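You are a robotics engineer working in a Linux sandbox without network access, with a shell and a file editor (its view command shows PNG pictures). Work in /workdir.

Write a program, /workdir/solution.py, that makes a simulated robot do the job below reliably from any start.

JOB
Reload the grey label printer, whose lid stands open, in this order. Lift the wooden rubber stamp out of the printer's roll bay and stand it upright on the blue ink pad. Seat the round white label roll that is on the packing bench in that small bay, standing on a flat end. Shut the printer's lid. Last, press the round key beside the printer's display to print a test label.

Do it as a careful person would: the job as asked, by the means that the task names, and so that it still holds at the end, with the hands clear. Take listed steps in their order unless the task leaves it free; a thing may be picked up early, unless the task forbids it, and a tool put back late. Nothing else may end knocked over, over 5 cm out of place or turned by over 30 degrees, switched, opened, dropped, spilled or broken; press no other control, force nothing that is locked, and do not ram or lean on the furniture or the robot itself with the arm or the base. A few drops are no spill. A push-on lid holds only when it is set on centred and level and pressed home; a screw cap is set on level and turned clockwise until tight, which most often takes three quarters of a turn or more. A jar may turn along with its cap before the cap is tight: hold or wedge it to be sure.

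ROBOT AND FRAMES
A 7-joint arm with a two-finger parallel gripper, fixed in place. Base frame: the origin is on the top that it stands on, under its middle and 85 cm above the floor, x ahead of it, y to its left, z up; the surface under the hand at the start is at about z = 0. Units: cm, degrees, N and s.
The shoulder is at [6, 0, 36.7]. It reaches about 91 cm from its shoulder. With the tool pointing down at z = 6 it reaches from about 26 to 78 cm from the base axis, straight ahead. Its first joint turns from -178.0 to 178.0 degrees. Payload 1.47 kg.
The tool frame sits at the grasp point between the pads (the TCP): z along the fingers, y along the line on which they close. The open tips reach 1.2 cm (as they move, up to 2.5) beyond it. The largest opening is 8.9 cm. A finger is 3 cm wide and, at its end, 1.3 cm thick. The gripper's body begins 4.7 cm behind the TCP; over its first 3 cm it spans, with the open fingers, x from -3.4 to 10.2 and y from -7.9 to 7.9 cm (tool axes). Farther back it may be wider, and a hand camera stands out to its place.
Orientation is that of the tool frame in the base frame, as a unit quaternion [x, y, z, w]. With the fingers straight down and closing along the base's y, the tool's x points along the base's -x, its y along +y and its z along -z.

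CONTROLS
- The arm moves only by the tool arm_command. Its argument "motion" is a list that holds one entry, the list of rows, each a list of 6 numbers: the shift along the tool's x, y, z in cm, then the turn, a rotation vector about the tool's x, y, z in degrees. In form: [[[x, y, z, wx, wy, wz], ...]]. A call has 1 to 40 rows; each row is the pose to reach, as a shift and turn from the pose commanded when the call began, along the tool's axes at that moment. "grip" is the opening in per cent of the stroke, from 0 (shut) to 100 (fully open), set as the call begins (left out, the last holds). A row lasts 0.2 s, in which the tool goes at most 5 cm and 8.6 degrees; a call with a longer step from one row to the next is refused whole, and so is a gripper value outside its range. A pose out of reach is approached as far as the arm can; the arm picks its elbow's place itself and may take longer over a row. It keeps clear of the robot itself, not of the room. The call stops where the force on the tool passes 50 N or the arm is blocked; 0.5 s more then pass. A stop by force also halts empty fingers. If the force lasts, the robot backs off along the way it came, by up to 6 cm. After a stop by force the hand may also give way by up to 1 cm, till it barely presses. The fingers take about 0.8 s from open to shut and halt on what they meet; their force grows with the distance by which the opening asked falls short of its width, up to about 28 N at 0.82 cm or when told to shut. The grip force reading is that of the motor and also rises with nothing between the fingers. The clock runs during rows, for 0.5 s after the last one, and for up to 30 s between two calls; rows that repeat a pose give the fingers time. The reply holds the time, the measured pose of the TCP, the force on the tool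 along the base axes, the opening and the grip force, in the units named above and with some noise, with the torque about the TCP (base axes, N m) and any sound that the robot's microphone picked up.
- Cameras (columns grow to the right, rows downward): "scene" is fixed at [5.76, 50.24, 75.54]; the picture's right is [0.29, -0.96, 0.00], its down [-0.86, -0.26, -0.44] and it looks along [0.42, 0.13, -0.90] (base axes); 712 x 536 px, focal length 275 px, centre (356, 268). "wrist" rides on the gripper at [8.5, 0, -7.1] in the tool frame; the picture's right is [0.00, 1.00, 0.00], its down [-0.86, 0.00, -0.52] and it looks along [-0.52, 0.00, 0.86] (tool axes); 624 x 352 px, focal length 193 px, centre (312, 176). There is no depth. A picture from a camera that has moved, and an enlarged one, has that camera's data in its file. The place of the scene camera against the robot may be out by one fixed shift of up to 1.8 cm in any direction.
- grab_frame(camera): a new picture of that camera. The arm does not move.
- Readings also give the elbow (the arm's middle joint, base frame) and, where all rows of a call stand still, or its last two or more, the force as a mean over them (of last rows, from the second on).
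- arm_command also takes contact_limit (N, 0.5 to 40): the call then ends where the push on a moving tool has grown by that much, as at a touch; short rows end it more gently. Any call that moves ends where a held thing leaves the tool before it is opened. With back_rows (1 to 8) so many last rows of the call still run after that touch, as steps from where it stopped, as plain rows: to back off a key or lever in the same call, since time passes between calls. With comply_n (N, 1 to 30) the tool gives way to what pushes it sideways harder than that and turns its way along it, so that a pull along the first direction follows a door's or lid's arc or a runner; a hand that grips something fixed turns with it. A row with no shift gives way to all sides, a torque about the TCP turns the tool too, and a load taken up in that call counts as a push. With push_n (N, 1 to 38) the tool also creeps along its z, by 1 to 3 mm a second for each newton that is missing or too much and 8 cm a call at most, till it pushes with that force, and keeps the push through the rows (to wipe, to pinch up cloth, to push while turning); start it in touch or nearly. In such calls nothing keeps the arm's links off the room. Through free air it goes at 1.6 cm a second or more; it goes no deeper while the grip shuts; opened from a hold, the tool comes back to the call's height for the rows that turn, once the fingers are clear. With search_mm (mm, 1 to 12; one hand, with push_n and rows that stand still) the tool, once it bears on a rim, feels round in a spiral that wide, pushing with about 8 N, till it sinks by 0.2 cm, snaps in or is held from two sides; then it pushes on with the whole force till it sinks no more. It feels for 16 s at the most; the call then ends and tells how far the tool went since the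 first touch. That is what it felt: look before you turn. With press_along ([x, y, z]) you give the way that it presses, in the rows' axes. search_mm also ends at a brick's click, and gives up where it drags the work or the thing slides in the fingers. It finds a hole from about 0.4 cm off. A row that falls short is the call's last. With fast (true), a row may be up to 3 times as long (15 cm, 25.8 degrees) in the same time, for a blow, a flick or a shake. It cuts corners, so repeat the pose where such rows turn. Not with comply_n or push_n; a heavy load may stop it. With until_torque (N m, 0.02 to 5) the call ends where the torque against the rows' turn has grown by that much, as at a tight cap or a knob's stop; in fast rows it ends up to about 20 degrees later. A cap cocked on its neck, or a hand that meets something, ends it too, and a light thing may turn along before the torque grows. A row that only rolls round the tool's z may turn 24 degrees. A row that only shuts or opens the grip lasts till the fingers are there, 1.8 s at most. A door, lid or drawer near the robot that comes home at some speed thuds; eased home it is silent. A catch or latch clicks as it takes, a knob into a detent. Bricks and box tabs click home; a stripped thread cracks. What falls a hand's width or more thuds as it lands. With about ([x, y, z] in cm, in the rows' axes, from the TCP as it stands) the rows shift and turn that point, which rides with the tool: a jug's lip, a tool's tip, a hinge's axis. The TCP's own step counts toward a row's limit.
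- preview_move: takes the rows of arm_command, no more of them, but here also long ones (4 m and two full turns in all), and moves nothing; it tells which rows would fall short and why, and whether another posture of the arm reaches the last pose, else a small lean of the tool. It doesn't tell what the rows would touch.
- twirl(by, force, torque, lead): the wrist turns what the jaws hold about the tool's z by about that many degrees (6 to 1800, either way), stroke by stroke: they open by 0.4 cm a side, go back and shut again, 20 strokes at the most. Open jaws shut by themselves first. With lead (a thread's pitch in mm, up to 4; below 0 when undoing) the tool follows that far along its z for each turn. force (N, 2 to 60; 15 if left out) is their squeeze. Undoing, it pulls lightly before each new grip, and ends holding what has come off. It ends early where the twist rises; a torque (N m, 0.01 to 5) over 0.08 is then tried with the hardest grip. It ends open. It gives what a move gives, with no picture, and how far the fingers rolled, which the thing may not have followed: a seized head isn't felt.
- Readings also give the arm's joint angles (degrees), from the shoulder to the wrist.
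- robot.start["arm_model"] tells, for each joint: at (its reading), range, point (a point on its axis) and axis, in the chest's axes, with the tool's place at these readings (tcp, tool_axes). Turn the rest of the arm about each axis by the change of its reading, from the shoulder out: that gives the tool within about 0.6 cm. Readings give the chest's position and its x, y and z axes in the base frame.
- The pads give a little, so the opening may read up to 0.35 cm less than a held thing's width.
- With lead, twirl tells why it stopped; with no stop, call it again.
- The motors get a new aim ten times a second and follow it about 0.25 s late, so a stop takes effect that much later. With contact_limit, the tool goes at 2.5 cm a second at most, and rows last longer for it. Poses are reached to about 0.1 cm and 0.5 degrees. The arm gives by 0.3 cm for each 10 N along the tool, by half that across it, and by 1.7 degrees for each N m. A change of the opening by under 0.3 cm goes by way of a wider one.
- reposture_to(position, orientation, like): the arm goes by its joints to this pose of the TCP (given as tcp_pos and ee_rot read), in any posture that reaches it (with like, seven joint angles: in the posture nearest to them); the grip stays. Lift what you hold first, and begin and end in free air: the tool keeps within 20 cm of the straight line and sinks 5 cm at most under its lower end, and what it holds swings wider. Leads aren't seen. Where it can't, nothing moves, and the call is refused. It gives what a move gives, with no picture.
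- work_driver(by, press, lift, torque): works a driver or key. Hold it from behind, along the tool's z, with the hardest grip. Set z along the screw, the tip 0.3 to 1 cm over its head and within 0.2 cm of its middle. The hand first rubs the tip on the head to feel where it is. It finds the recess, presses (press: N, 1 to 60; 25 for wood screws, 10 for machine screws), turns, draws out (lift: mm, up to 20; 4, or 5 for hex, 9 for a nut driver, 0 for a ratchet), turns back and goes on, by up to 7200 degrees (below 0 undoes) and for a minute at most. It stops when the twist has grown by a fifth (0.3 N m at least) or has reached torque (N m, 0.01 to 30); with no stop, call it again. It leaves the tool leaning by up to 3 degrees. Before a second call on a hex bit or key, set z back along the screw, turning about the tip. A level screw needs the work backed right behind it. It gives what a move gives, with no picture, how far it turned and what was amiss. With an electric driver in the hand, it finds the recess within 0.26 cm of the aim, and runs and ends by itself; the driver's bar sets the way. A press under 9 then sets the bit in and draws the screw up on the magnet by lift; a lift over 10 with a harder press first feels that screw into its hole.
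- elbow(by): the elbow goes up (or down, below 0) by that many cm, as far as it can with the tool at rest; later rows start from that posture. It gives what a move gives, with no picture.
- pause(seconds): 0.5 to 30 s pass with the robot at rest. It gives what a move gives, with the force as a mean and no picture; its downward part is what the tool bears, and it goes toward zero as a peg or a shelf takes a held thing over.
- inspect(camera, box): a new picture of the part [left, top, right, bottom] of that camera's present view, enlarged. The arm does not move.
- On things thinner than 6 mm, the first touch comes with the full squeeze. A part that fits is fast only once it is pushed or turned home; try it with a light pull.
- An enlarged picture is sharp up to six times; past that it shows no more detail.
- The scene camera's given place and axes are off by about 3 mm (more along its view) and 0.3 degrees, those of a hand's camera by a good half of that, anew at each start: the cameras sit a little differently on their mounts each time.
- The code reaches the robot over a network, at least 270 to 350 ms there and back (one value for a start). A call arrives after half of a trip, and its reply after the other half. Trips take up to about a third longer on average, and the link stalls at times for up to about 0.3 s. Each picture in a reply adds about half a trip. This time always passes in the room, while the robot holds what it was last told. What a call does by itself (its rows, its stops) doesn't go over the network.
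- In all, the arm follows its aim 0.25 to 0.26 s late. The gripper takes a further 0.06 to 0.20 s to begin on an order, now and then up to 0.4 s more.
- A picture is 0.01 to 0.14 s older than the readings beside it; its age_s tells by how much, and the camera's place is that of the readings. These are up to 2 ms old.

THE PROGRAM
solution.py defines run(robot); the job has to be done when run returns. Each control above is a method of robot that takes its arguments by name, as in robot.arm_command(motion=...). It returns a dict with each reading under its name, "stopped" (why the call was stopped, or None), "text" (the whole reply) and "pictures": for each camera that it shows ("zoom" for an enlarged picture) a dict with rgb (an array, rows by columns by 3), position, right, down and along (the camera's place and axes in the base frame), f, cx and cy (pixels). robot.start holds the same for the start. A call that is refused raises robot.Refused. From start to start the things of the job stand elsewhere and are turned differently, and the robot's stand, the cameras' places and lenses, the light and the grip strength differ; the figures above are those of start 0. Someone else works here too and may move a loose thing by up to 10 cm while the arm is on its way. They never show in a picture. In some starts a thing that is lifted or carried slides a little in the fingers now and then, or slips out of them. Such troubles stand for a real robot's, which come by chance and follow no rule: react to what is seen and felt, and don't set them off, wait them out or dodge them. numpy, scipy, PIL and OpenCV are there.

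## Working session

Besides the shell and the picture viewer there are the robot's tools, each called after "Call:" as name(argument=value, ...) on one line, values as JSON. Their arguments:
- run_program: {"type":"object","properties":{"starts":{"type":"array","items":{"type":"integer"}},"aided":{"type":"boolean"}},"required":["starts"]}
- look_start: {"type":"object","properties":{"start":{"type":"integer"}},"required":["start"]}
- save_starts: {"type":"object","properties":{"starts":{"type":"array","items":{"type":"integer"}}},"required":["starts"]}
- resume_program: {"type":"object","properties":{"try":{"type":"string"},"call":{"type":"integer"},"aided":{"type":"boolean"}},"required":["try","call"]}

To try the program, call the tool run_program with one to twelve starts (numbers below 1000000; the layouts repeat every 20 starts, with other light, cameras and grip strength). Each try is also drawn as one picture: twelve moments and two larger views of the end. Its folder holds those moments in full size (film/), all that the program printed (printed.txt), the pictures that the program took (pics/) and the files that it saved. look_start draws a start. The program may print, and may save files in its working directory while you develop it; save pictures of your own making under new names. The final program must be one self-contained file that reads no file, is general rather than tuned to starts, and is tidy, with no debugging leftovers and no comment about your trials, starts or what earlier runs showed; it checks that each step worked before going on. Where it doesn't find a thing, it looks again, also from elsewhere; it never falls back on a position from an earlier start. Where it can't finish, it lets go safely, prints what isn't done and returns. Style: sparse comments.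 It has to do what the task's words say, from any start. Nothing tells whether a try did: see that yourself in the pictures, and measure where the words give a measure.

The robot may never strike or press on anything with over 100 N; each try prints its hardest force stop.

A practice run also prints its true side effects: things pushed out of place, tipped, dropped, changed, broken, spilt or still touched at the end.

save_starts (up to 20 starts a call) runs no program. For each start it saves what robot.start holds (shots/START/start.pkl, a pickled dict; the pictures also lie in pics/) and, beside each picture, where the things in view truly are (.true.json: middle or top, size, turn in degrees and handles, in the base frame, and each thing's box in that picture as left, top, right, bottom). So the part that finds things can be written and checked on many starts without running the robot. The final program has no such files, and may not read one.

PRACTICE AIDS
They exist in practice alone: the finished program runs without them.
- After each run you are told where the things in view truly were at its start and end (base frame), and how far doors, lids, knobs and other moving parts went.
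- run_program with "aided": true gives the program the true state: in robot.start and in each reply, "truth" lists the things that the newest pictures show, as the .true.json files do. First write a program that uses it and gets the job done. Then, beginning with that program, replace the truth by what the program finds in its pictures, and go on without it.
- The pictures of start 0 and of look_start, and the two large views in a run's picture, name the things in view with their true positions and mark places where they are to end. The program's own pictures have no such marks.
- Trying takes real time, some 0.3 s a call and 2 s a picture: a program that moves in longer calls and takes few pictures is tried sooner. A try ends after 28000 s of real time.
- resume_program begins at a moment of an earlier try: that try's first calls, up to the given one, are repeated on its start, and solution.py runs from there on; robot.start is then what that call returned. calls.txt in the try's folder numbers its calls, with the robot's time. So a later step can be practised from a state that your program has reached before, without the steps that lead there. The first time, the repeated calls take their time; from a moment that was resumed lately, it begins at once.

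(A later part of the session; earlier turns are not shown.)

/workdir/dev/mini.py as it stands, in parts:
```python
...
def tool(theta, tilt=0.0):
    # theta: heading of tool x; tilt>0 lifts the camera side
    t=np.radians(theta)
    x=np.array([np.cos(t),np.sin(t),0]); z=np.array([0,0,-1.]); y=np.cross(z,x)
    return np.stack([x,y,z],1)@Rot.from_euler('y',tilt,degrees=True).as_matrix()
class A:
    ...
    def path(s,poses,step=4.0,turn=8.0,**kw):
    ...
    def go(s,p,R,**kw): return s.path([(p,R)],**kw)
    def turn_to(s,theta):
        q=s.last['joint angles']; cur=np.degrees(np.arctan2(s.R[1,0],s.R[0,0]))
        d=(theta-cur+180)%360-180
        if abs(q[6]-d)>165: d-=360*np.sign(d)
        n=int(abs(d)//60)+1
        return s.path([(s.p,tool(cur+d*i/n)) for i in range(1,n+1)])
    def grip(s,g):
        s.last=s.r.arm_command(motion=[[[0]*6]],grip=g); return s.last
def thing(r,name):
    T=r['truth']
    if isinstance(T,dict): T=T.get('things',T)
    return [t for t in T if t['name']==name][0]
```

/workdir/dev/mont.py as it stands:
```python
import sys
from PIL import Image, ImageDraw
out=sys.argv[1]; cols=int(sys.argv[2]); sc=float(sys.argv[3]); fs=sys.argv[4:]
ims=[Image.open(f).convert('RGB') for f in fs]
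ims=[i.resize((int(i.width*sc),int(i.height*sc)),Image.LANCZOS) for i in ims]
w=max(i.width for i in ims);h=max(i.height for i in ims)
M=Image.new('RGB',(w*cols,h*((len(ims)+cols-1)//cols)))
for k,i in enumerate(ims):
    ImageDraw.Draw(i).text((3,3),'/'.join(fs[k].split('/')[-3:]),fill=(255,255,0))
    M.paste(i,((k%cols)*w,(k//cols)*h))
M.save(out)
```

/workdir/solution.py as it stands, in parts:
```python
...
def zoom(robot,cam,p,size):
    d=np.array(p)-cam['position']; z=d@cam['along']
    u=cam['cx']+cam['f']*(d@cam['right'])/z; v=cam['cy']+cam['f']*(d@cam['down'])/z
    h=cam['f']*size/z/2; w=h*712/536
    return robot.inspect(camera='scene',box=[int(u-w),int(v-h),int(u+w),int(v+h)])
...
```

```bash
cd /workdir && ls runs/003_start7/pics; cat > dev/util.py <<'EOF'
import json, numpy as np, cv2
from PIL import Image
def load(path):
    c=json.load(open(path.replace('.png','.json')))
    c={k:(np.array(v,float) if isinstance(v,list) else v) for k,v in c.items()}
    c['rgb']=np.array(Image.open(path).convert('RGB')); return c
def proj(c,P):
    d=np.asarray(P,float)-c['position']; z=d@c['along']
    return np.stack([c['cx']+c['f']*(d@c['right'])/z, c['cy']+c['f']*(d@c['down'])/z],-1)
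def rect(c,o,eu,ev,ur,vr,s,grid=1,gamma=1.0):
    u=np.arange(ur[0],ur[1],1/s); v=np.arange(vr[0],vr[1],1/s)
    U,V=np.meshgrid(u,v); P=np.array(o)+U[...,None]*np.array(eu)+V[...,None]*np.array(ev)
    q=(proj(c,P)-0.5).astype(np.float32)
    im=cv2.remap(c['rgb'],q[...,0],q[...,1],cv2.INTER_CUBIC)
    im=(255*(im/255.)**gamma).astype(np.uint8)
    if grid:
        ov=im.copy()
        for k in range(int(np.ceil(ur[0])),int(ur[1])+1,grid):
            x=int(round((k-ur[0])*s)); cv2.line(ov,(x,0),(x,im.shape[0]),(255,0,0) if k%5==0 else (0,200,255),1)
        for k in range(int(np.ceil(vr[0])),int(vr[1])+1,grid):
            y=int(round((k-vr[0])*s)); cv2.line(ov,(0,y),(im.shape[1],y),(255,0,0) if k%5==0 else (0,200,255),1)
        im=cv2.addWeighted(im,0.7,ov,0.3,0)
        for k in range(int(np.ceil(ur[0])),int(ur[1])+1):
            if k%5==0: cv2.putText(im,str(k),(int((k-ur[0])*s)+2,12),0,0.45,(255,255,0),1)
        for k in range(int(np.ceil(vr[0])),int(vr[1])+1):
            if k%5==0: cv2.putText(im,str(k),(2,int((k-vr[0])*s)-2),0,0.45,(255,255,0),1)
    return im
EOF
python3 - <<'EOF'
import sys,glob; sys.path.insert(0,'/workdir/dev')
from util import *
from scipy.spatial.transform import Rotation as Rot
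fs=sorted(glob.glob('/workdir/runs/003_start7/pics/*zoom.png')); print(fs)
R=Rot.from_quat([0.868, 0.488, -0.08, 0.047]).as_matrix(); P=np.array([38.01,-10.01,55])
ims=[rect(load(f),P,R[:,1],R[:,2],(-10,10),(-11,4),32,gamma=0.6) for f in [fs[0],fs[1],fs[3],fs[4]]]
Image.fromarray(np.vstack([np.hstack(ims[:2]),np.hstack(ims[2:])])).save('/tmp/a.png')
R2=Rot.from_quat([0.959, -0.268, -0.025, 0.089]).as_matrix()
ims=[rect(load(fs[5]),P,R2[:,0],R2[:,2],(-12,14),(-22,4),26,gamma=0.6),rect(load(fs[7]),P,R[:,1],R[:,2],(-13,13),(-22,4),26,gamma=0.6)]
Image.fromarray(np.hstack(ims)).save('/tmp/b.png')
EOF
```

```text
000_scene.json
000_scene.png
000_wrist.json
000_wrist.png
007_zoom.json
007_zoom.png
010_zoom.json
010_zoom.png
012_zoom.json
012_zoom.png
014_zoom.json
014_zoom.png
017_zoom.json
017_zoom.png
022_zoom.json
022_zoom.png
024_zoom.json
024_zoom.png
028_zoom.json
028_zoom.png
['/workdir/runs/003_start7/pics/007_zoom.png', '/workdir/runs/003_start7/pics/010_zoom.png', '/workdir/runs/003_start7/pics/012_zoom.png', '/workdir/runs/003_start7/pics/014_zoom.png', '/workdir/runs/003_start7/pics/017_zoom.png', '/workdir/runs/003_start7/pics/022_zoom.png', '/workdir/runs/003_start7/pics/024_zoom.png', '/workdir/runs/003_start7/pics/028_zoom.png']
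```

View /tmp/a.png

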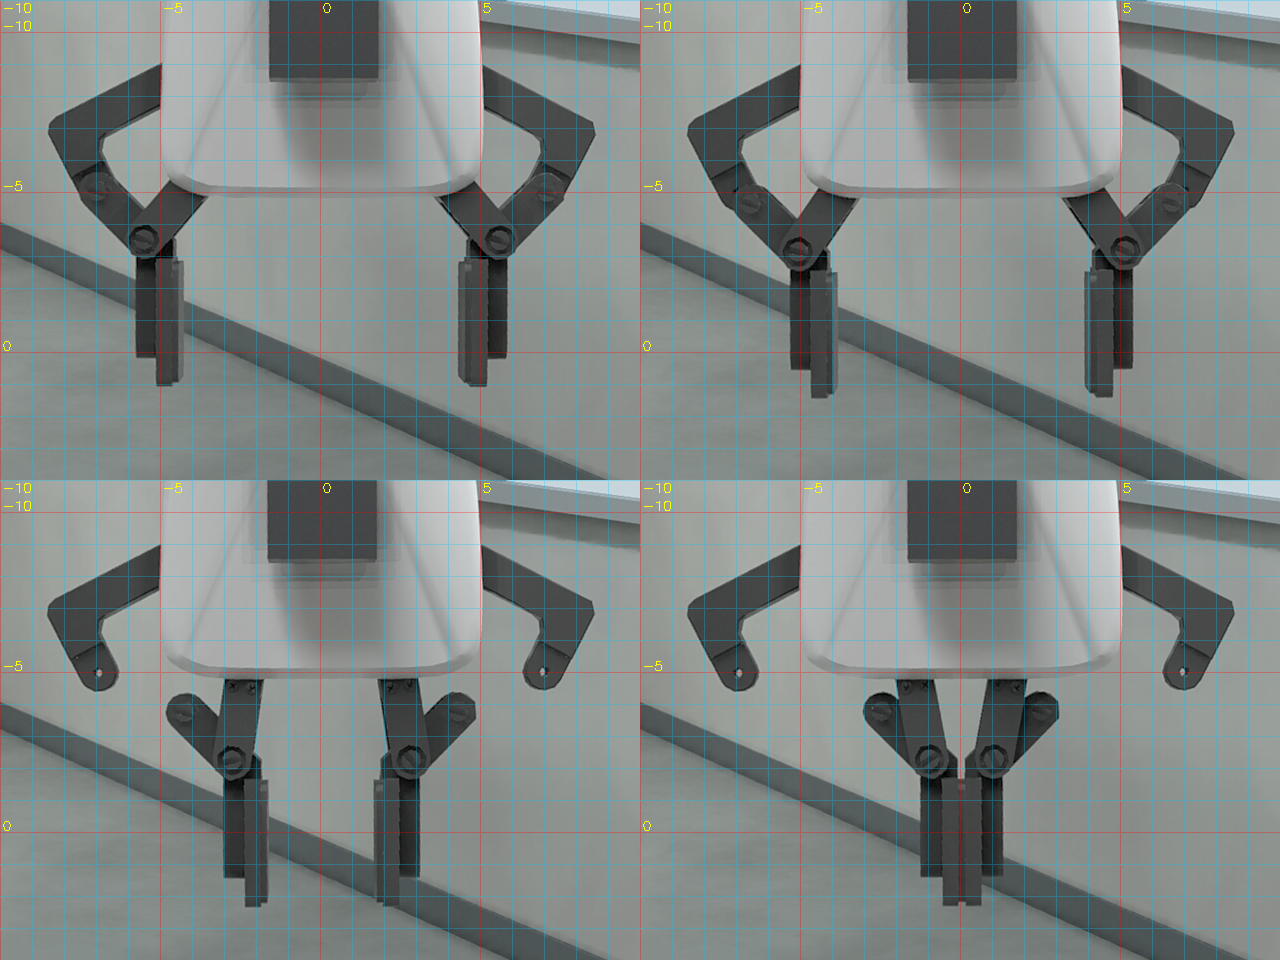

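View /tmp/b.png

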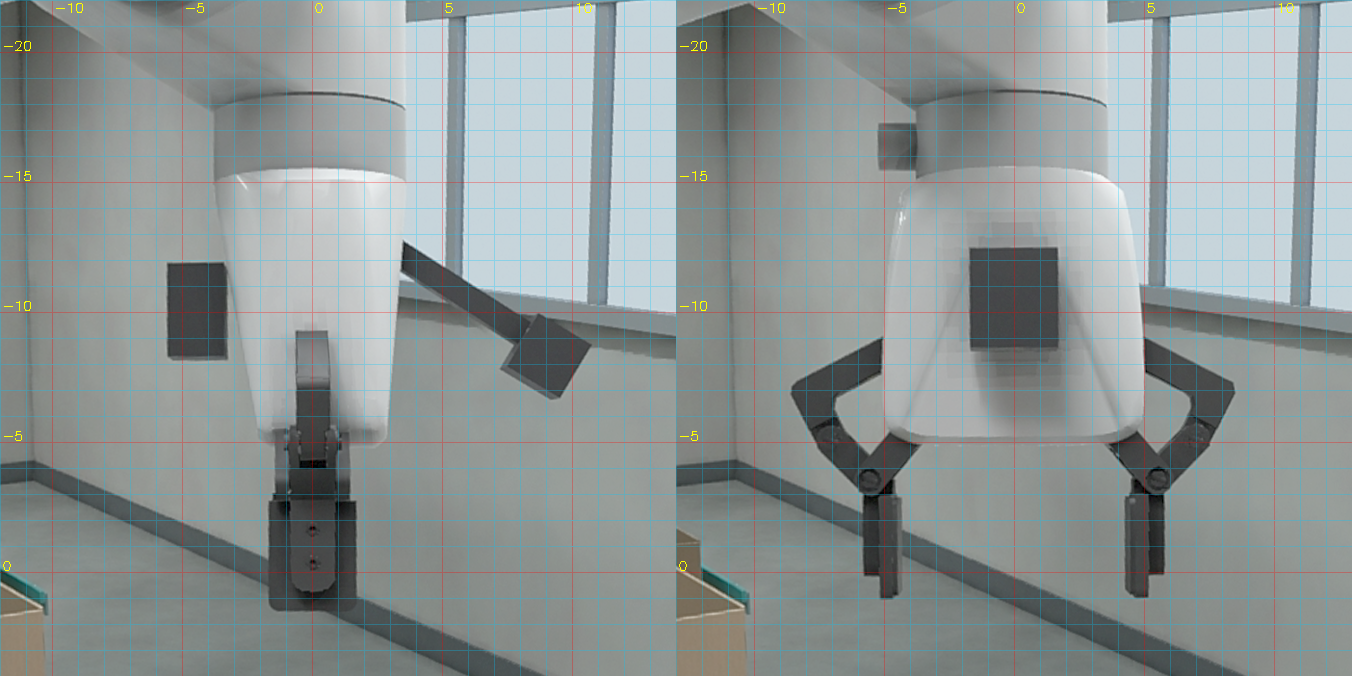

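```bash
cd /workdir && python3 - <<'EOF'
import sys,glob; sys.path.insert(0,'/workdir/dev')
from util import *
d='/workdir/runs/002_start9/pics/'
B=np.array([50,45.8,0])
a=rect(load(d+'008_zoom.png'),B+[0,0,10],[-1,0,0],[0,1,0],(-10,10),(-18,10),32,gamma=0.6)
b=rect(load(d+'012_zoom.png'),B+[0,0,10],[-1,0,0],[0,1,0],(-10,10),(-18,10),32,gamma=0.6)
Image.fromarray(np.hstack([a,b])).save('/tmp/a.png')
an=np.radians(110); eu=np.array([0,-np.cos(an),np.sin(an)])
a=rect(load(d+'007_wrist.png'),B+[0,6.6,10.4],[-1,0,0],eu,(-10,10),(-2,16),24,gamma=0.5)
t=np.radians(92); e1=np.array([np.cos(t),np.sin(t),0]); e2=np.array([-e1[1],e1[0],0])
b=rect(load(d+'030_zoom.png'),[62.8,7.1,1.4],-e2,e1,(-12,8),(-9,9),24,gamma=0.7)
c=rect(load(d+'025_zoom.png'),[38,1.2,6.4],[-1,0,0],[0,1,0],(-8,8),(-9,9),24,gamma=0.7)
Image.fromarray(np.hstack([a,b,c])).save('/tmp/b.png')
EOF
```

```text
(no output)
```

View /tmp/a.png

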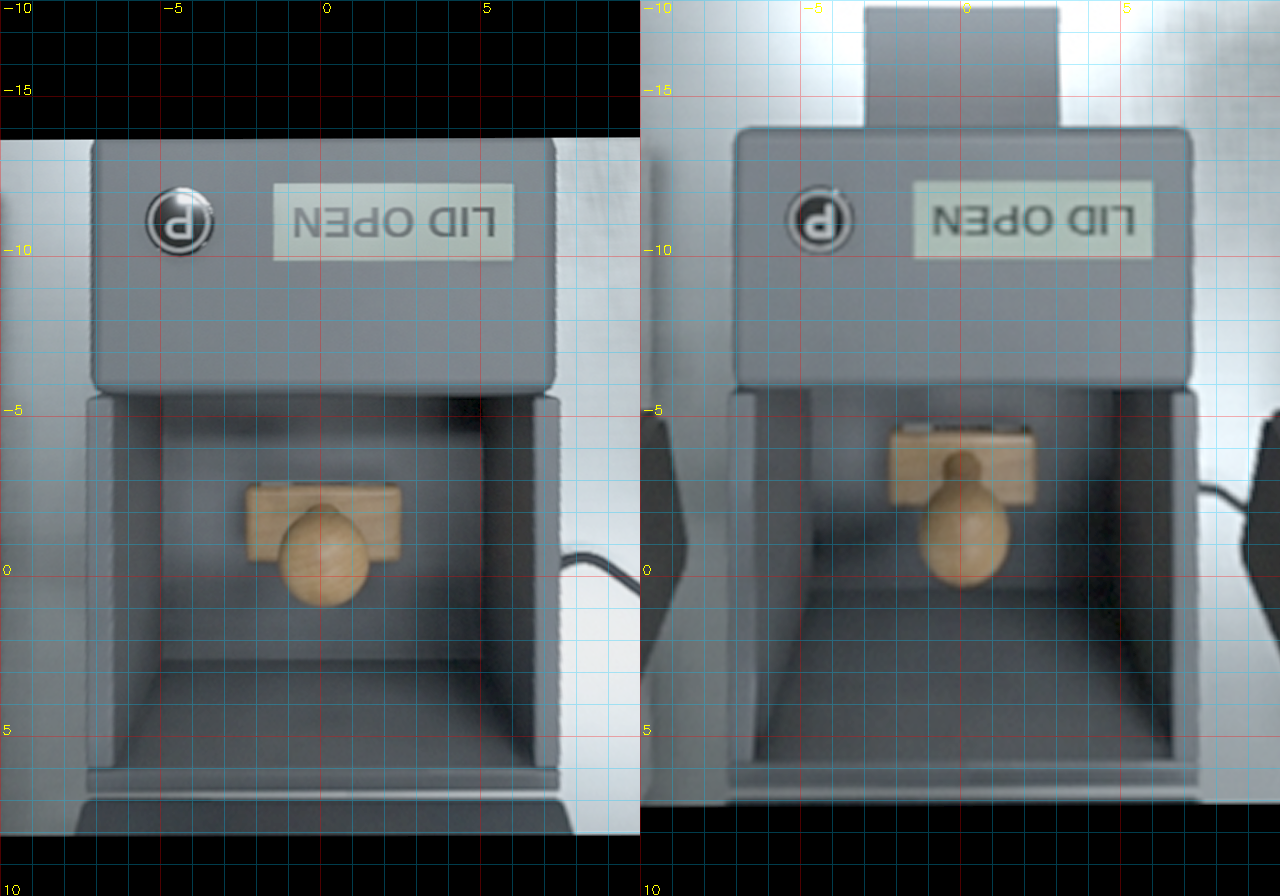

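View /tmp/b.png

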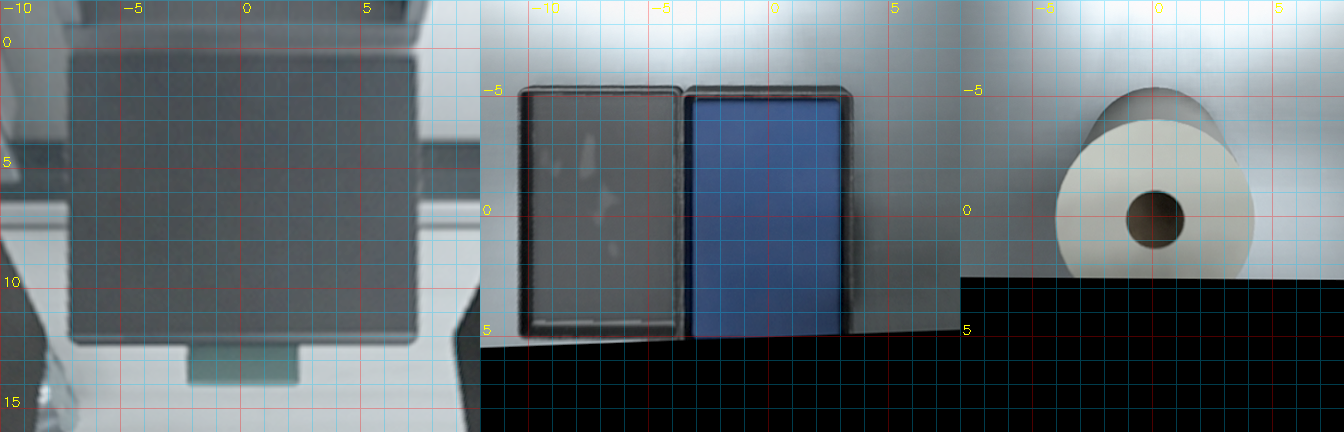

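```bash
cd /workdir && cat >> dev/mini.py <<'EOF'
def zoom(robot,cam,p,size):
    d=np.array(p)-cam['position']; z=d@cam['along']
    u=cam['cx']+cam['f']*(d@cam['right'])/z; v=cam['cy']+cam['f']*(d@cam['down'])/z
    h=cam['f']*size/z/2; w=h*712/536
    return robot.inspect(camera='scene',box=[int(max(0,u-w)),int(max(0,v-h)),int(min(712,u+w)),int(min(536,v+h))])
def rd(r,tag=''):
    print(tag,r['clock'],r['tcp_pos'],r['ee_rot'],'F',r['contact_force'],'T',r['ft_torque'],'w',r['gripper_width'],r['finger_force'],r['stopped'],[ (k,r[k]) for k in r if k not in ('stopped','text','clock','tcp_pos','ee_rot','contact_force','ft_torque','gripper_width','finger_force','joint angles','elbow','chest position','chest axes','pictures','truth') and 'allow' not in k])
EOF
cat dev/mini.py > solution.py; cat >> solution.py <<'EOF'
def run(robot):
    a=A(robot); S=robot.start; cam=S['pictures']['scene']
    st=thing(S,'rubber stamp'); c=np.array(st['centre']); yaw=st['yaw']
    ex=np.array([np.cos(np.radians(yaw)),np.sin(np.radians(yaw)),0]); ey=np.array([-ex[1],ex[0],0]); ez=np.array([0,0,1.])
    B=np.array([c[0],c[1],c[2]-5.1]); R=tool(yaw-90)
    a.turn_to(0); a.turn_to(yaw-90)
    a.go(B+16*ez,R,grip=60); rd(a.last); a.go(B+16*ez,R); rd(a.last)
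    a.go(B+7.3*ez,R,step=1.5,contact_limit=8); rd(a.last,'down')
    a.grip(0); rd(a.last,'grip')
    robot.grab_frame(camera='wrist')
    a.go(B+25*ez,R,step=2); rd(a.last,'lift')
    robot.grab_frame(camera='wrist')
    P=np.array([48,42,50.]); d=P-cam['position']; th=np.degrees(np.arctan2(d[1],d[0]))
    a.go(P,tool(th,-35)); rd(a.last,'show'); r=zoom(robot,cam,P-2*a.R[:,2]*-1,16); print(thing(r,'rubber stamp'))
    a.go(P,tool(th,-35)@Rot.from_euler('z',90,degrees=True).as_matrix()); rd(a.last,'show'); r=zoom(robot,cam,P-2*a.R[:,2]*-1,16); print(thing(r,'rubber stamp'))
    a.go(P,tool(0))
    pad=thing(S,'ink pad'); q=np.array(pad['top']); R2=tool(pad['yaw']-90)
    a.go(q+16*ez,R2); a.go(q+8*ez,R2); rd(a.last)
    robot.grab_frame(camera='wrist')
    a.go(q+5*ez,R2,step=0.3,contact_limit=2); rd(a.last,'touch')
    a.grip(70); rd(a.last); a.go(q+16*ez,R2)
    r=robot.grab_frame(camera='wrist'); print(thing(r,'rubber stamp'))
    q=np.array(thing(S,'label roll')['centre'])
    a.go(q+16*ez,R,grip=100); a.go(q+8*ez,R); a.go(q+2.5*ez,R,step=1,contact_limit=6); rd(a.last,'at roll')
    a.grip(0); rd(a.last,'grip')
    a.go(q+16*ez,R); rd(a.last,'lift'); print(robot.pause(seconds=1)['text'])
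    r=robot.grab_frame(camera='wrist'); print(thing(r,'label roll'))
    a.go(B+19*ez,R); a.go(B+18*ez,R); rd(a.last)
    r=robot.grab_frame(camera='wrist'); print(thing(r,'label roll'))
    a.go(B+5*ez,R,step=0.6,contact_limit=3); rd(a.last,'seat')
    r=robot.grab_frame(camera='wrist')
    a.grip(97); rd(a.last,'open')
    a.go(B+28*ez,R,step=1.5); rd(a.last)
    r=robot.grab_frame(camera='wrist'); print(thing(r,'label roll'))
    def lid(an,r,off=0):
        an=np.radians(an); u=-np.cos(an)*ey+np.sin(an)*ez; n=np.sin(an)*ey+np.cos(an)*ez
        return B+6.6*ey+10.4*ez+r*u+off*n
    a.grip(0)
    a.go(B+30*ez+17*ey,R); a.go(B+23*ez+16.5*ey,R,contact_limit=5); rd(a.last,'behind')
    for an in (105,95,85,75,65,55,45):
        tip=lid(an,12.5,0.6)
        a.go(tip+1.6*ey+2.3*ez,R,step=0.7,contact_limit=8); rd(a.last,f'lid {an}')
        robot.pause(seconds=1)
        r=zoom(robot,cam,B+12*ez,30); print(thing(r,'printer lid'))
EOF
```

```text
(no output)
```

Call:
run_program(starts=[9], aided=true)

```text
start 9: the program ran to its end; ended at 113 s after 61 calls; force stops 0; side effects: none; picture: runs/004_start9/film.png
truly, at the start (base frame, cm): rubber stamp middle [50.0, 45.8, 5.1], turned 0.0 degrees; ink pad top [62.8, 7.1, 1.4], turned 92.0 degrees; label roll middle [38.0, 1.2, 3.2], turned 79.0 degrees; printer roll bay top [50.0, 45.8, 1.2], turned 0.0 degrees; printer lid middle [50.0, 54.9, 16.1], turned to 110.0 degrees (shut 0.0, open 110.0); print key middle [54.5, 34.5, 10.0], slid to -0.0 (shut 0.0, open 0.2); roller outfeed button middle [25.0, 42.0, 10.8], slid to -0.0 (shut 0.0, open 0.4); sponge middle [34.0, 19.0, 1.6]; label printer middle [50.0, 39.5, 5.0], turned 0.0 degrees; speed dial middle [23.0, 49.2, 11.4],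 turned to 60.0 degrees (shut 0.0, open 120.0)
truly, at the end (base frame, cm): label roll middle [49.8, 45.8, 4.4], turned 83.0 degrees; printer lid middle [50.0, 54.9, 16.1], turned to 110.0 degrees (shut 0.0, open 110.0); print key middle [54.5, 34.5, 10.0], slid to -0.0 (shut 0.0, open 0.2); label printer middle [50.0, 39.5, 5.0], turned 0.0 degrees; label printer cord middle [37.8, 51.7, 0.9]; label printer plug middle [30.4, 55.0, 5.0], turned 90.0 degrees; roller outfeed button middle [25.0, 42.0, 10.8], slid to -0.0 (shut 0.0, open 0.4); speed dial middle [23.0, 49.2, 11.4], turned to 60.0 degrees (shut 0.0, open 120.0); check scale middle [75.0, 46.3, 3.5], turned 0.0 degrees; scale power key middle [78.5, 35.0, 5.2], slid to -0.0 (shut 0.0, open 0.2); sponge middle [34.0, 19.0, 1.6]; tare key middle [82.5, 35.0, 5.2], slid to -0.0 (shut 0.0, open 0.2); marker pen middle [20.0, 31.0, 0.9], turned 6.0 degrees; end barrier switch middle [12.0, 49.2, 11.4], turned to 0.0 degrees (shut 0.0, open 70.0); spray bottle trigger middle [91.3, 57.0, 22.5], turned to -0.0 degrees (shut 0.0, open 20.0)
truly, parts that move: printer lid turns from 0 (shut) to 110 (open) degrees: 110 at the start, 110 to 110 on the way, 110 at the end; print key slides from 0 (shut) to 2 (open) mm: -0 at the start, -0 to -0 on the way, -0 at the end; roller outfeed button slides from 0 (shut) to 4 (open) mm: -0 at the start, -0 to -0 on the way, -0 at the end; speed dial turns from 0 (shut) to 120 (open) degrees: 60 at the start, 60 to 60 on the way, 60 at the end; spray bottle trigger turns from 0 (shut) to 20 (open) degrees: -0 at the start, -0 to -0 on the way, -0 at the end; roller return button slides from 0 (shut) to 4 (open) mm: -0 at the start, -0 to -0 on the way, -0 at the end;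 scale power key slides from 0 (shut) to 2 (open) mm: -0 at the start, -0 to -0 on the way, -0 at the end; tare key slides from 0 (shut) to 2 (open) mm: -0 at the start, -0 to -0 on the way, -0 at the end
s far as the arm can', 'row 1 (row 1: the arm is stretched; short by 3.1 cm and 0.0 degrees)')]
lid 105 84.8 [49.83, 55.32, 28.02] [-0.706, 0.708, -0.001, 0.002] F [0.4, -0.1, -0.3] T [-0.04, -0.01, -0.02] w 0.0 22.6 None [('out of reach, approached as far as the arm can', 'row 2 (row 2: the arm is stretched; short by 0.4 cm and 0.0 degrees)')]
{'name': 'printer lid', 'centre': [50.0, 54.9, 16.1], 'handles': [[50.0, 57.8, 22.5]], 'moves': 'turns', 'axis': [-1.0, 0.0, 0.0], 'pivot': [50.0, 52.4, 10.4], 'now': 110.0, 'shut_open': [0.0, 110.0]}
lid 95 89.2 [50.08, 55.81, 25.14] [-0.706, 0.708, 0.0, 0.002] F [0.6, -0.1, 0.4] T [-0.01, 0.03, 0.02] w 0.0 22.9 None []
{'name': 'printer lid', 'centre': [50.0, 54.9, 16.1], 'handles': [[50.0, 57.8, 22.5]], 'moves': 'turns', 'axis': [-1.0, 0.0, 0.0], 'pivot': [50.0, 52.4, 10.4], 'now': 110.0, 'shut_open': [0.0, 110.0]}
lid 85 93.4 [49.89, 53.51, 25.26] [-0.706, 0.708, -0.001, 0.001] F [-0.1, 0.2, 0.0] T [-0.02, 0.04, -0.01] w 0.0 22.3 None []
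{'name': 'printer lid', 'centre': [50.0, 54.9, 16.1], 'handles': [[50.0, 57.8, 22.5]], 'moves': 'turns', 'axis': [-1.0, 0.0, 0.0], 'pivot': [50.0, 52.4, 10.4], 'now': 110.0, 'shut_open': [0.0, 110.0]}
lid 75 97.6 [50.11, 51.31, 24.79] [0.71, -0.705, -0.004, 0.001] F [1.0, 0.5, 0.7] T [-0.01, 0.01, -0.01] w 0.0 23.3 None []
{'name': 'printer lid', 'centre': [50.0, 54.9, 16.1], 'handles': [[50.0, 57.8, 22.5]], 'moves': 'turns', 'axis': [-1.0, 0.0, 0.0], 'pivot': [50.0, 52.4, 10.4], 'now': 110.0, 'shut_open': [0.0, 110.0]}
lid 65 101.7 [49.95, 49.28, 24.32] [-0.707, 0.708, -0.001, 0.0] F [0.4, -0.3, -0.3] T [0.0, -0.04, 0.03] w 0.0 23.1 None []
{'name': 'printer lid', 'centre': [50.0, 54.9, 16.1], 'handles': [[50.0, 57.8, 22.5]], 'moves': 'turns', 'axis': [-1.0, 0.0, 0.0], 'pivot': [50.0, 52.4, 10.4], 'now': 110.0, 'shut_open': [0.0, 110.0]}
lid 55 106.0 [50.03, 47.32, 23.26] [-0.707, 0.708, -0.001, 0.001] F [0.1, -0.2, -0.2] T [0.01, -0.02, -0.02] w 0.0 23.2 None []
{'name': 'printer lid', 'centre': [50.0, 54.9, 16.1], 'handles': [[50.0, 57.8, 22.5]], 'moves': 'turns', 'axis': [-1.0, 0.0, 0.0], 'pivot': [50.0, 52.4, 10.4], 'now': 110.0, 'shut_open': [0.0, 110.0]}
lid 45 110.1 [49.93, 45.57, 22.02] [-0.707, 0.708, -0.001, 0.0] F [-0.4, 0.7, 0.6] T [0.0, -0.03, 0.0] w 0.0 22.8 None []
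{'name': 'printer lid', 'centre': [50.0, 54.9, 16.1], 'handles': [[50.0, 57.8, 22.5]], 'moves': 'turns', 'axis': [-1.0, 0.0, 0.0], 'pivot': [50.0, 52.4, 10.4], 'now': 110.0, 'shut_open': [0.0, 110.0]}
```

```bash
cd /workdir/runs/004_start9; cut -c1-330 printed.txt | grep -v "printer lid" | head -50; ls pics/*.png; cd pics; python3 /workdir/dev/mont.py /tmp/a.png 3 0.8 $(ls *.png | sed -n 3,14p)
```

```text
 13.1 [49.92, 45.78, 16.09] [0.709, -0.705, -0.001, 0.001] F [-0.1, 0.4, 0.1] T [-0.03, -0.06, -0.04] w 5.28 0.1 None []
 14.2 [50.06, 45.82, 15.98] [-0.706, 0.708, 0.0, 0.0] F [0.8, -0.5, 0.2] T [-0.03, 0.03, 0.01] w 5.28 0.1 None []
down 19.3 [49.91, 45.76, 7.14] [0.709, -0.705, -0.001, 0.001] F [0.4, 0.2, 0.0] T [-0.01, 0.07, 0.0] w 5.28 0.1 None []
grip 20.9 [49.91, 45.75, 7.14] [0.709, -0.705, -0.001, 0.001] F [0.5, 0.4, 0.7] T [0.0, -0.01, 0.02] w 3.1 28.2 None [('mean force', [0.41, 0.0, 0.26])]
lift 24.1 [49.8, 45.82, 25.02] [-0.706, 0.708, 0.001, 0.0] F [-0.5, 0.0, -0.6] T [-0.02, -0.01, 0.01] w 3.1 27.8 None []
show 27.1 [48.02, 42.23, 50.19] [0.891, -0.342, -0.279, -0.109] F [0.6, 0.4, 0.3] T [-0.01, -0.01, -0.02] w 3.1 28.3 None []
{'name': 'rubber stamp', 'centre': [47.1, 43.1, 48.5], 'size': [6.2, 3.2, 7.8], 'yaw': 48.0, 'tilt': 35, 'foot_top_z': [44.4, 52.6], 'handles': [[48.0, 42.2, 50.3]]}
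show 31.2 [47.99, 41.88, 49.83] [-0.388, 0.872, 0.272, -0.123] F [-1.4, 0.0, -0.4] T [0.04, 0.01, 0.0] w 3.1 27.9 None []
{'name': 'rubber stamp', 'centre': [47.1, 42.6, 48.1], 'size': [6.2, 3.2, 7.8], 'yaw': -43.0, 'tilt': 34, 'foot_top_z': [43.1, 53.2], 'handles': [[48.1, 41.8, 50.0]]}
 38.8 [62.88, 6.91, 9.39] [1.0, 0.017, 0.0, 0.001] F [0.1, -0.5, -0.5] T [0.01, 0.01, -0.02] w 3.04 27.5 None []
STOP stopped in row 8: the force on the tool changed by as much as was asked; the commanded pose now lies on the row's line, as far along as the tool got
touch 41.8 [62.79, 7.15, 7.46] [1.0, 0.018, 0.0, 0.002] F [-0.4, -0.1, -0.1] T [0.0, 0.02, 0.0] w 3.04 27.7 stopped in row 8: the force on the tool changed by as much as was asked; the commanded pose now lies on the row's line, as far along as the tool got [('stopped in row 8', "the force on the tool changed by as much as was as
 43.5 [62.78, 7.14, 7.45] [1.0, 0.018, 0.002, -0.003] F [0.3, -0.2, -0.4] T [0.01, 0.03, -0.03] w 6.18 0.0 None [('mean force', [0.13, -0.01, -0.07])]
{'name': 'rubber stamp', 'centre': [62.9, 7.1, 5.3], 'size': [6.2, 3.2, 7.8], 'yaw': 89.0, 'tilt': 0, 'foot_top_z': [1.4, 9.2], 'handles': [[62.9, 7.1, 7.5]]}
at roll 53.6 [38.16, 1.19, 5.49] [-0.706, 0.708, 0.001, -0.001] F [-0.1, 0.0, 0.1] T [-0.02, 0.01, 0.0] w 8.87 0.0 None []
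grip 55.6 [38.15, 1.17, 5.47] [-0.706, 0.708, 0.002, -0.002] F [-1.6, 0.0, 0.3] T [0.0, -0.07, -0.05] w 8.33 28.2 None [('mean force', [-0.11, -0.01, 0.44])]
lift 57.4 [37.93, 1.1, 19.42] [-0.706, 0.708, 0.001, -0.001] F [-0.2, 0.1, -3.0] T [0.01, 0.0, -0.01] w 8.33 27.9 None []
clock: 59.3
tcp_pos: [37.96, 1.1, 19.44]
ee_rot: [-0.706, 0.708, 0.001, -0.001]
contact_force: [-0.3, 0.0, -2.6]
mean force: [-0.15, -0.12, -2.47]
ft_torque: [-0.01, 0.0, 0.0]
gripper_width: 8.33
finger_force: 28.0
joint angles: [-20.6, -16.8, 23.9, 157.3, 10.8, 38.7, 84.0]
elbow: [3.1, 3.12, 66.09]
chest position: [0.0, 0.0, 36.68]
chest axes: [[1.0, 0.0, 0.0], [0.0, 1.0, 0.0], [0.0, 0.0, 1.0]]
{'name': 'label roll', 'centre': [38.0, 1.1, 17.2], 'size': [8.4, 8.0, 6.4], 'yaw': 79.0, 'tilt': 0, 'foot_top_z': [14.0, 20.4]}
 65.7 [49.97, 45.77, 17.93] [0.708, -0.706, 0.003, 0.001] F [0.2, 0.2, -3.1] T [-0.02, 0.01, 0.01] w 8.26 25.7 None []
{'name': 'label roll', 'centre': [50.0, 45.8, 15.6], 'size': [8.4, 8.0, 6.4], 'yaw': 83.0, 'tilt': 0, 'foot_top_z': [12.4, 18.8]}
STOP stopped in row 20: the force on the tool changed by as much as was asked; the commanded pose now lies on the row's line, as far along as the tool got
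seat 72.0 [49.84, 45.8, 6.76] [-0.706, 0.708, 0.002, -0.002] F [-0.2, -0.2, -2.2] T [0.01, 0.0, 0.0] w 8.26 25.3 stopped in row 20: the force on the tool changed by as much as was asked; the commanded pose now lies on the row's line, as far along as the tool got [('stopped in row 20', "the force on the tool changed by as much as
open 74.3 [49.85, 45.82, 6.75] [-0.706, 0.708, 0.002, -0.002] F [0.0, 0.3, 0.5] T [-0.02, 0.01, 0.0] w 8.61 0.1 None [('mean force', [-0.18, 0.04, -0.52])]
 78.2 [49.92, 45.69, 27.96] [0.709, -0.705, -0.002, -0.001] F [-0.2, 0.1, -0.4] T [-0.02, -0.03, 0.0] w 8.61 0.1 None []
{'name': 'label roll', 'centre': [49.8, 45.8, 4.4], 'size': [8.4, 8.0, 6.4], 'yaw': 83.0, 'tilt': 0, 'foot_top_z': [1.2, 7.6]}
behind 83.5 [49.78, 54.89, 28.93] [-0.706, 0.708, -0.002, 0.001] F [0.3, -0.1, -0.7] T [0.01, -0.02, -0.03] w 0.0 23.1 None [('out of reach, approached as far as the arm can', 'row 1 (row 1: the arm is stretched; short by 3.1 cm and 0.0 degrees)')]
lid 105 84.8 [49.83, 55.32, 28.02] [-0.706, 0.708, -0.001, 0.002] F [0.4, -0.1, -0.3] T [-0.04, -0.01, -0.02] w 0.0 22.6 None [('out of reach, approached as far as the arm can', 'row 2 (row 2: the arm is stretched; short by 0.4 cm and 0.0 degrees)')]
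lid 95 89.2 [50.08, 55.81, 25.14] [-0.706, 0.708, 0.0, 0.002] F [0.6, -0.1, 0.4] T [-0.01, 0.03, 0.02] w 0.0 22.9 None []
lid 85 93.4 [49.89, 53.51, 25.26] [-0.706, 0.708, -0.001, 0.001] F [-0.1, 0.2, 0.0] T [-0.02, 0.04, -0.01] w 0.0 22.3 None []
lid 75 97.6 [50.11, 51.31, 24.79] [0.71, -0.705, -0.004, 0.001] F [1.0, 0.5, 0.7] T [-0.01, 0.01, -0.01] w 0.0 23.3 None []
lid 65 101.7 [49.95, 49.28, 24.32] [-0.707, 0.708, -0.001, 0.0] F [0.4, -0.3, -0.3] T [0.0, -0.04, 0.03] w 0.0 23.1 None []
lid 55 106.0 [50.03, 47.32, 23.26] [-0.707, 0.708, -0.001, 0.001] F [0.1, -0.2, -0.2] T [0.01, -0.02, -0.02] w 0.0 23.2 None []
lid 45 110.1 [49.93, 45.57, 22.02] [-0.707, 0.708, -0.001, 0.0] F [-0.4, 0.7, 0.6] T [0.0, -0.03, 0.0] w 0.0 22.8 None []
pics/000_scene.png
pics/000_wrist.png
pics/011_wrist.png
pics/013_wrist.png
pics/016_zoom.png
pics/019_zoom.png
pics/024_wrist.png
pics/029_wrist.png
pics/038_wrist.png
pics/042_wrist.png
pics/045_wrist.png
pics/049_wrist.png
pics/056_zoom.png
pics/060_zoom.png
pics/064_zoom.png
pics/067_zoom.png
pics/071_zoom.png
pics/075_zoom.png
pics/078_zoom.png
```

View /tmp/a.png

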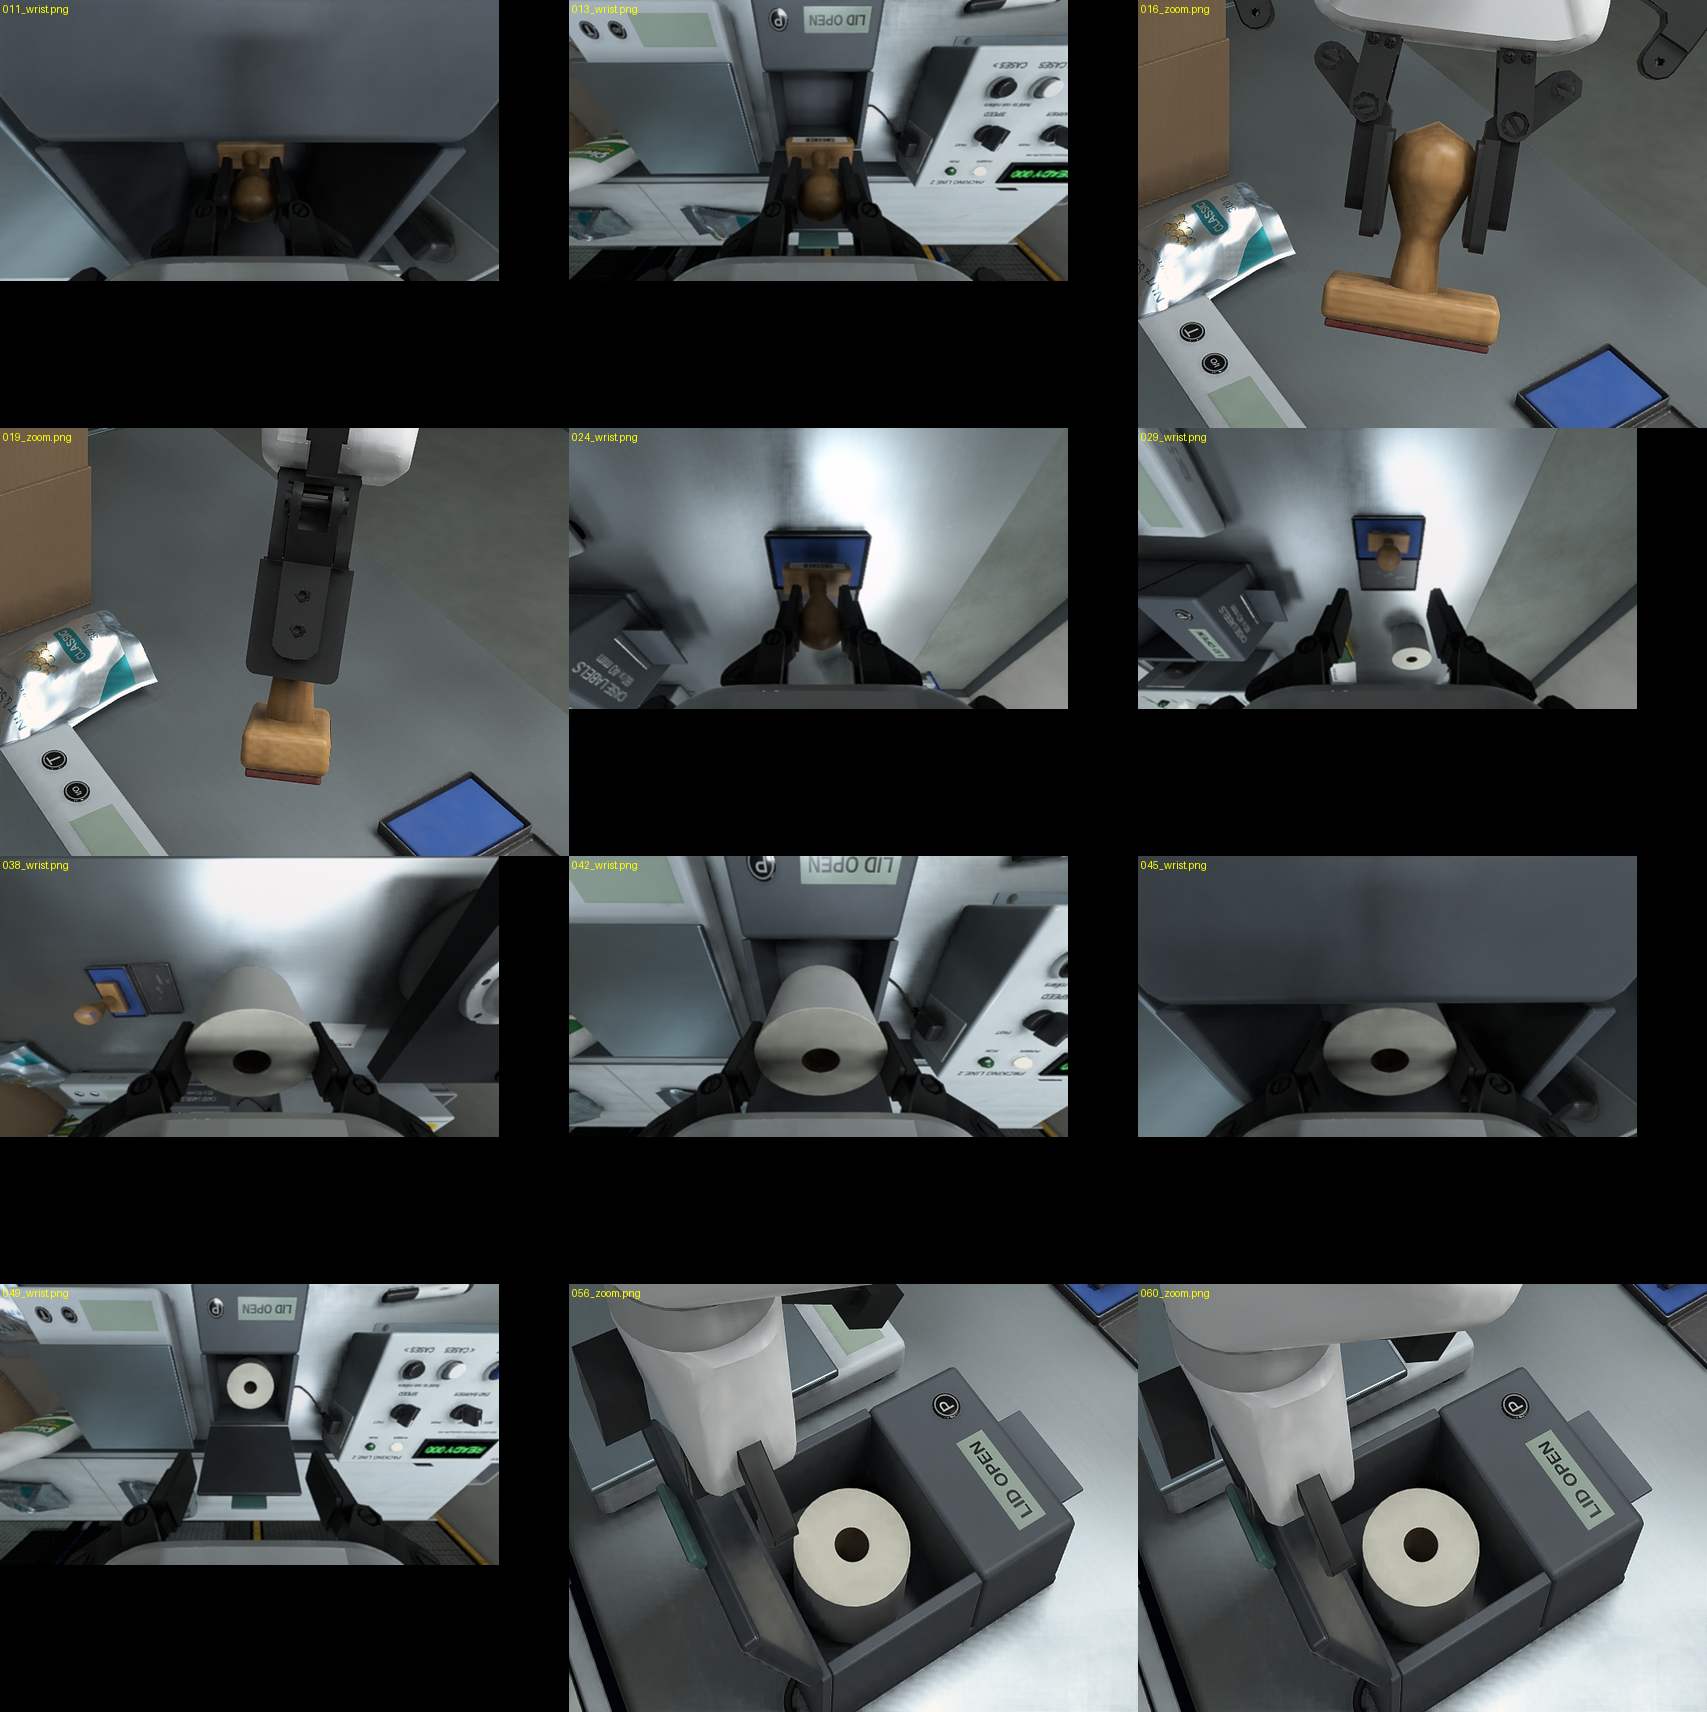

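```bash
cd /workdir && sed -n 34,42p runs/004_start9/calls.txt; cat dev/mini.py > solution.py; cat >> solution.py <<'EOF'
def run(robot):
    a=A(robot); S=robot.start
    cam=robot.grab_frame(camera='scene')['pictures']['scene']
    yaw=0
    ex=np.array([np.cos(np.radians(yaw)),np.sin(np.radians(yaw)),0]); ey=np.array([-ex[1],ex[0],0]); ez=np.array([0,0,1.])
    B=np.array([50,45.8,0]); R=tool(yaw-90,-25)
    def lid(an,r,off=0):
        an=np.radians(an); u=-np.cos(an)*ey+np.sin(an)*ez; n=np.sin(an)*ey+np.cos(an)*ez
        return B+6.6*ey+10.4*ez+r*u+off*n
    a.grip(0)
    def at(corner,R): return corner-R@np.array([1.6,0,2.35])
    a.go(B+30*ez+5*ey,R); a.go(at(B+26*ez+14.5*ey,R),R); rd(a.last); a.go(at(B+21*ez+14.5*ey,R),R,contact_limit=5); rd(a.last,'behind')
    for an in (110,105,95,85,75,65,55,45,35,25,15,10,5,2,0,-1):
        R=tool(yaw-90,-25*np.clip((an-60)/50,0,1))
        a.go(at(lid(an,11.3,0.7),R),R,step=0.7,contact_limit=12); rd(a.last,f'lid {an}')
        print(robot.pause(seconds=1)['mean force'])
        r=zoom(robot,cam,B+12*ez,30); print(thing(r,'printer lid')['now'])
    a.go(B+22*ez-4*ey,R); r=robot.grab_frame(camera='wrist'); print(thing(r,'printer lid'))
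    K=B+4.5*ex-11.3*ey+10.2*ez
    a.go(K+8*ez,R);r=robot.grab_frame(camera='wrist')
    a.go(K+3.3*ez,R); a.go(K+3.3*ez,R)
    a.go(K+1.5*ez,R,step=0.15,contact_limit=6); rd(a.last,'key'); print(a.last['text'])
    r=zoom(robot,cam,K,16);print(thing(r,'print key'))
    a.go(K+10*ez,R);print(a.last['text'])
    for i in range(3):
        r=robot.grab_frame(camera='wrist'); r=zoom(robot,cam,K,30); print(robot.pause(seconds=2)['text'])
EOF
```

```text
34 72.4 s grab_frame
35 74.3 s arm_command
36 78.2 s arm_command
37 78.5 s grab_frame
38 80.6 s arm_command
39 82.4 s arm_command
40 83.5 s arm_command
41 84.8 s arm_command
42 86.7 s pause
```

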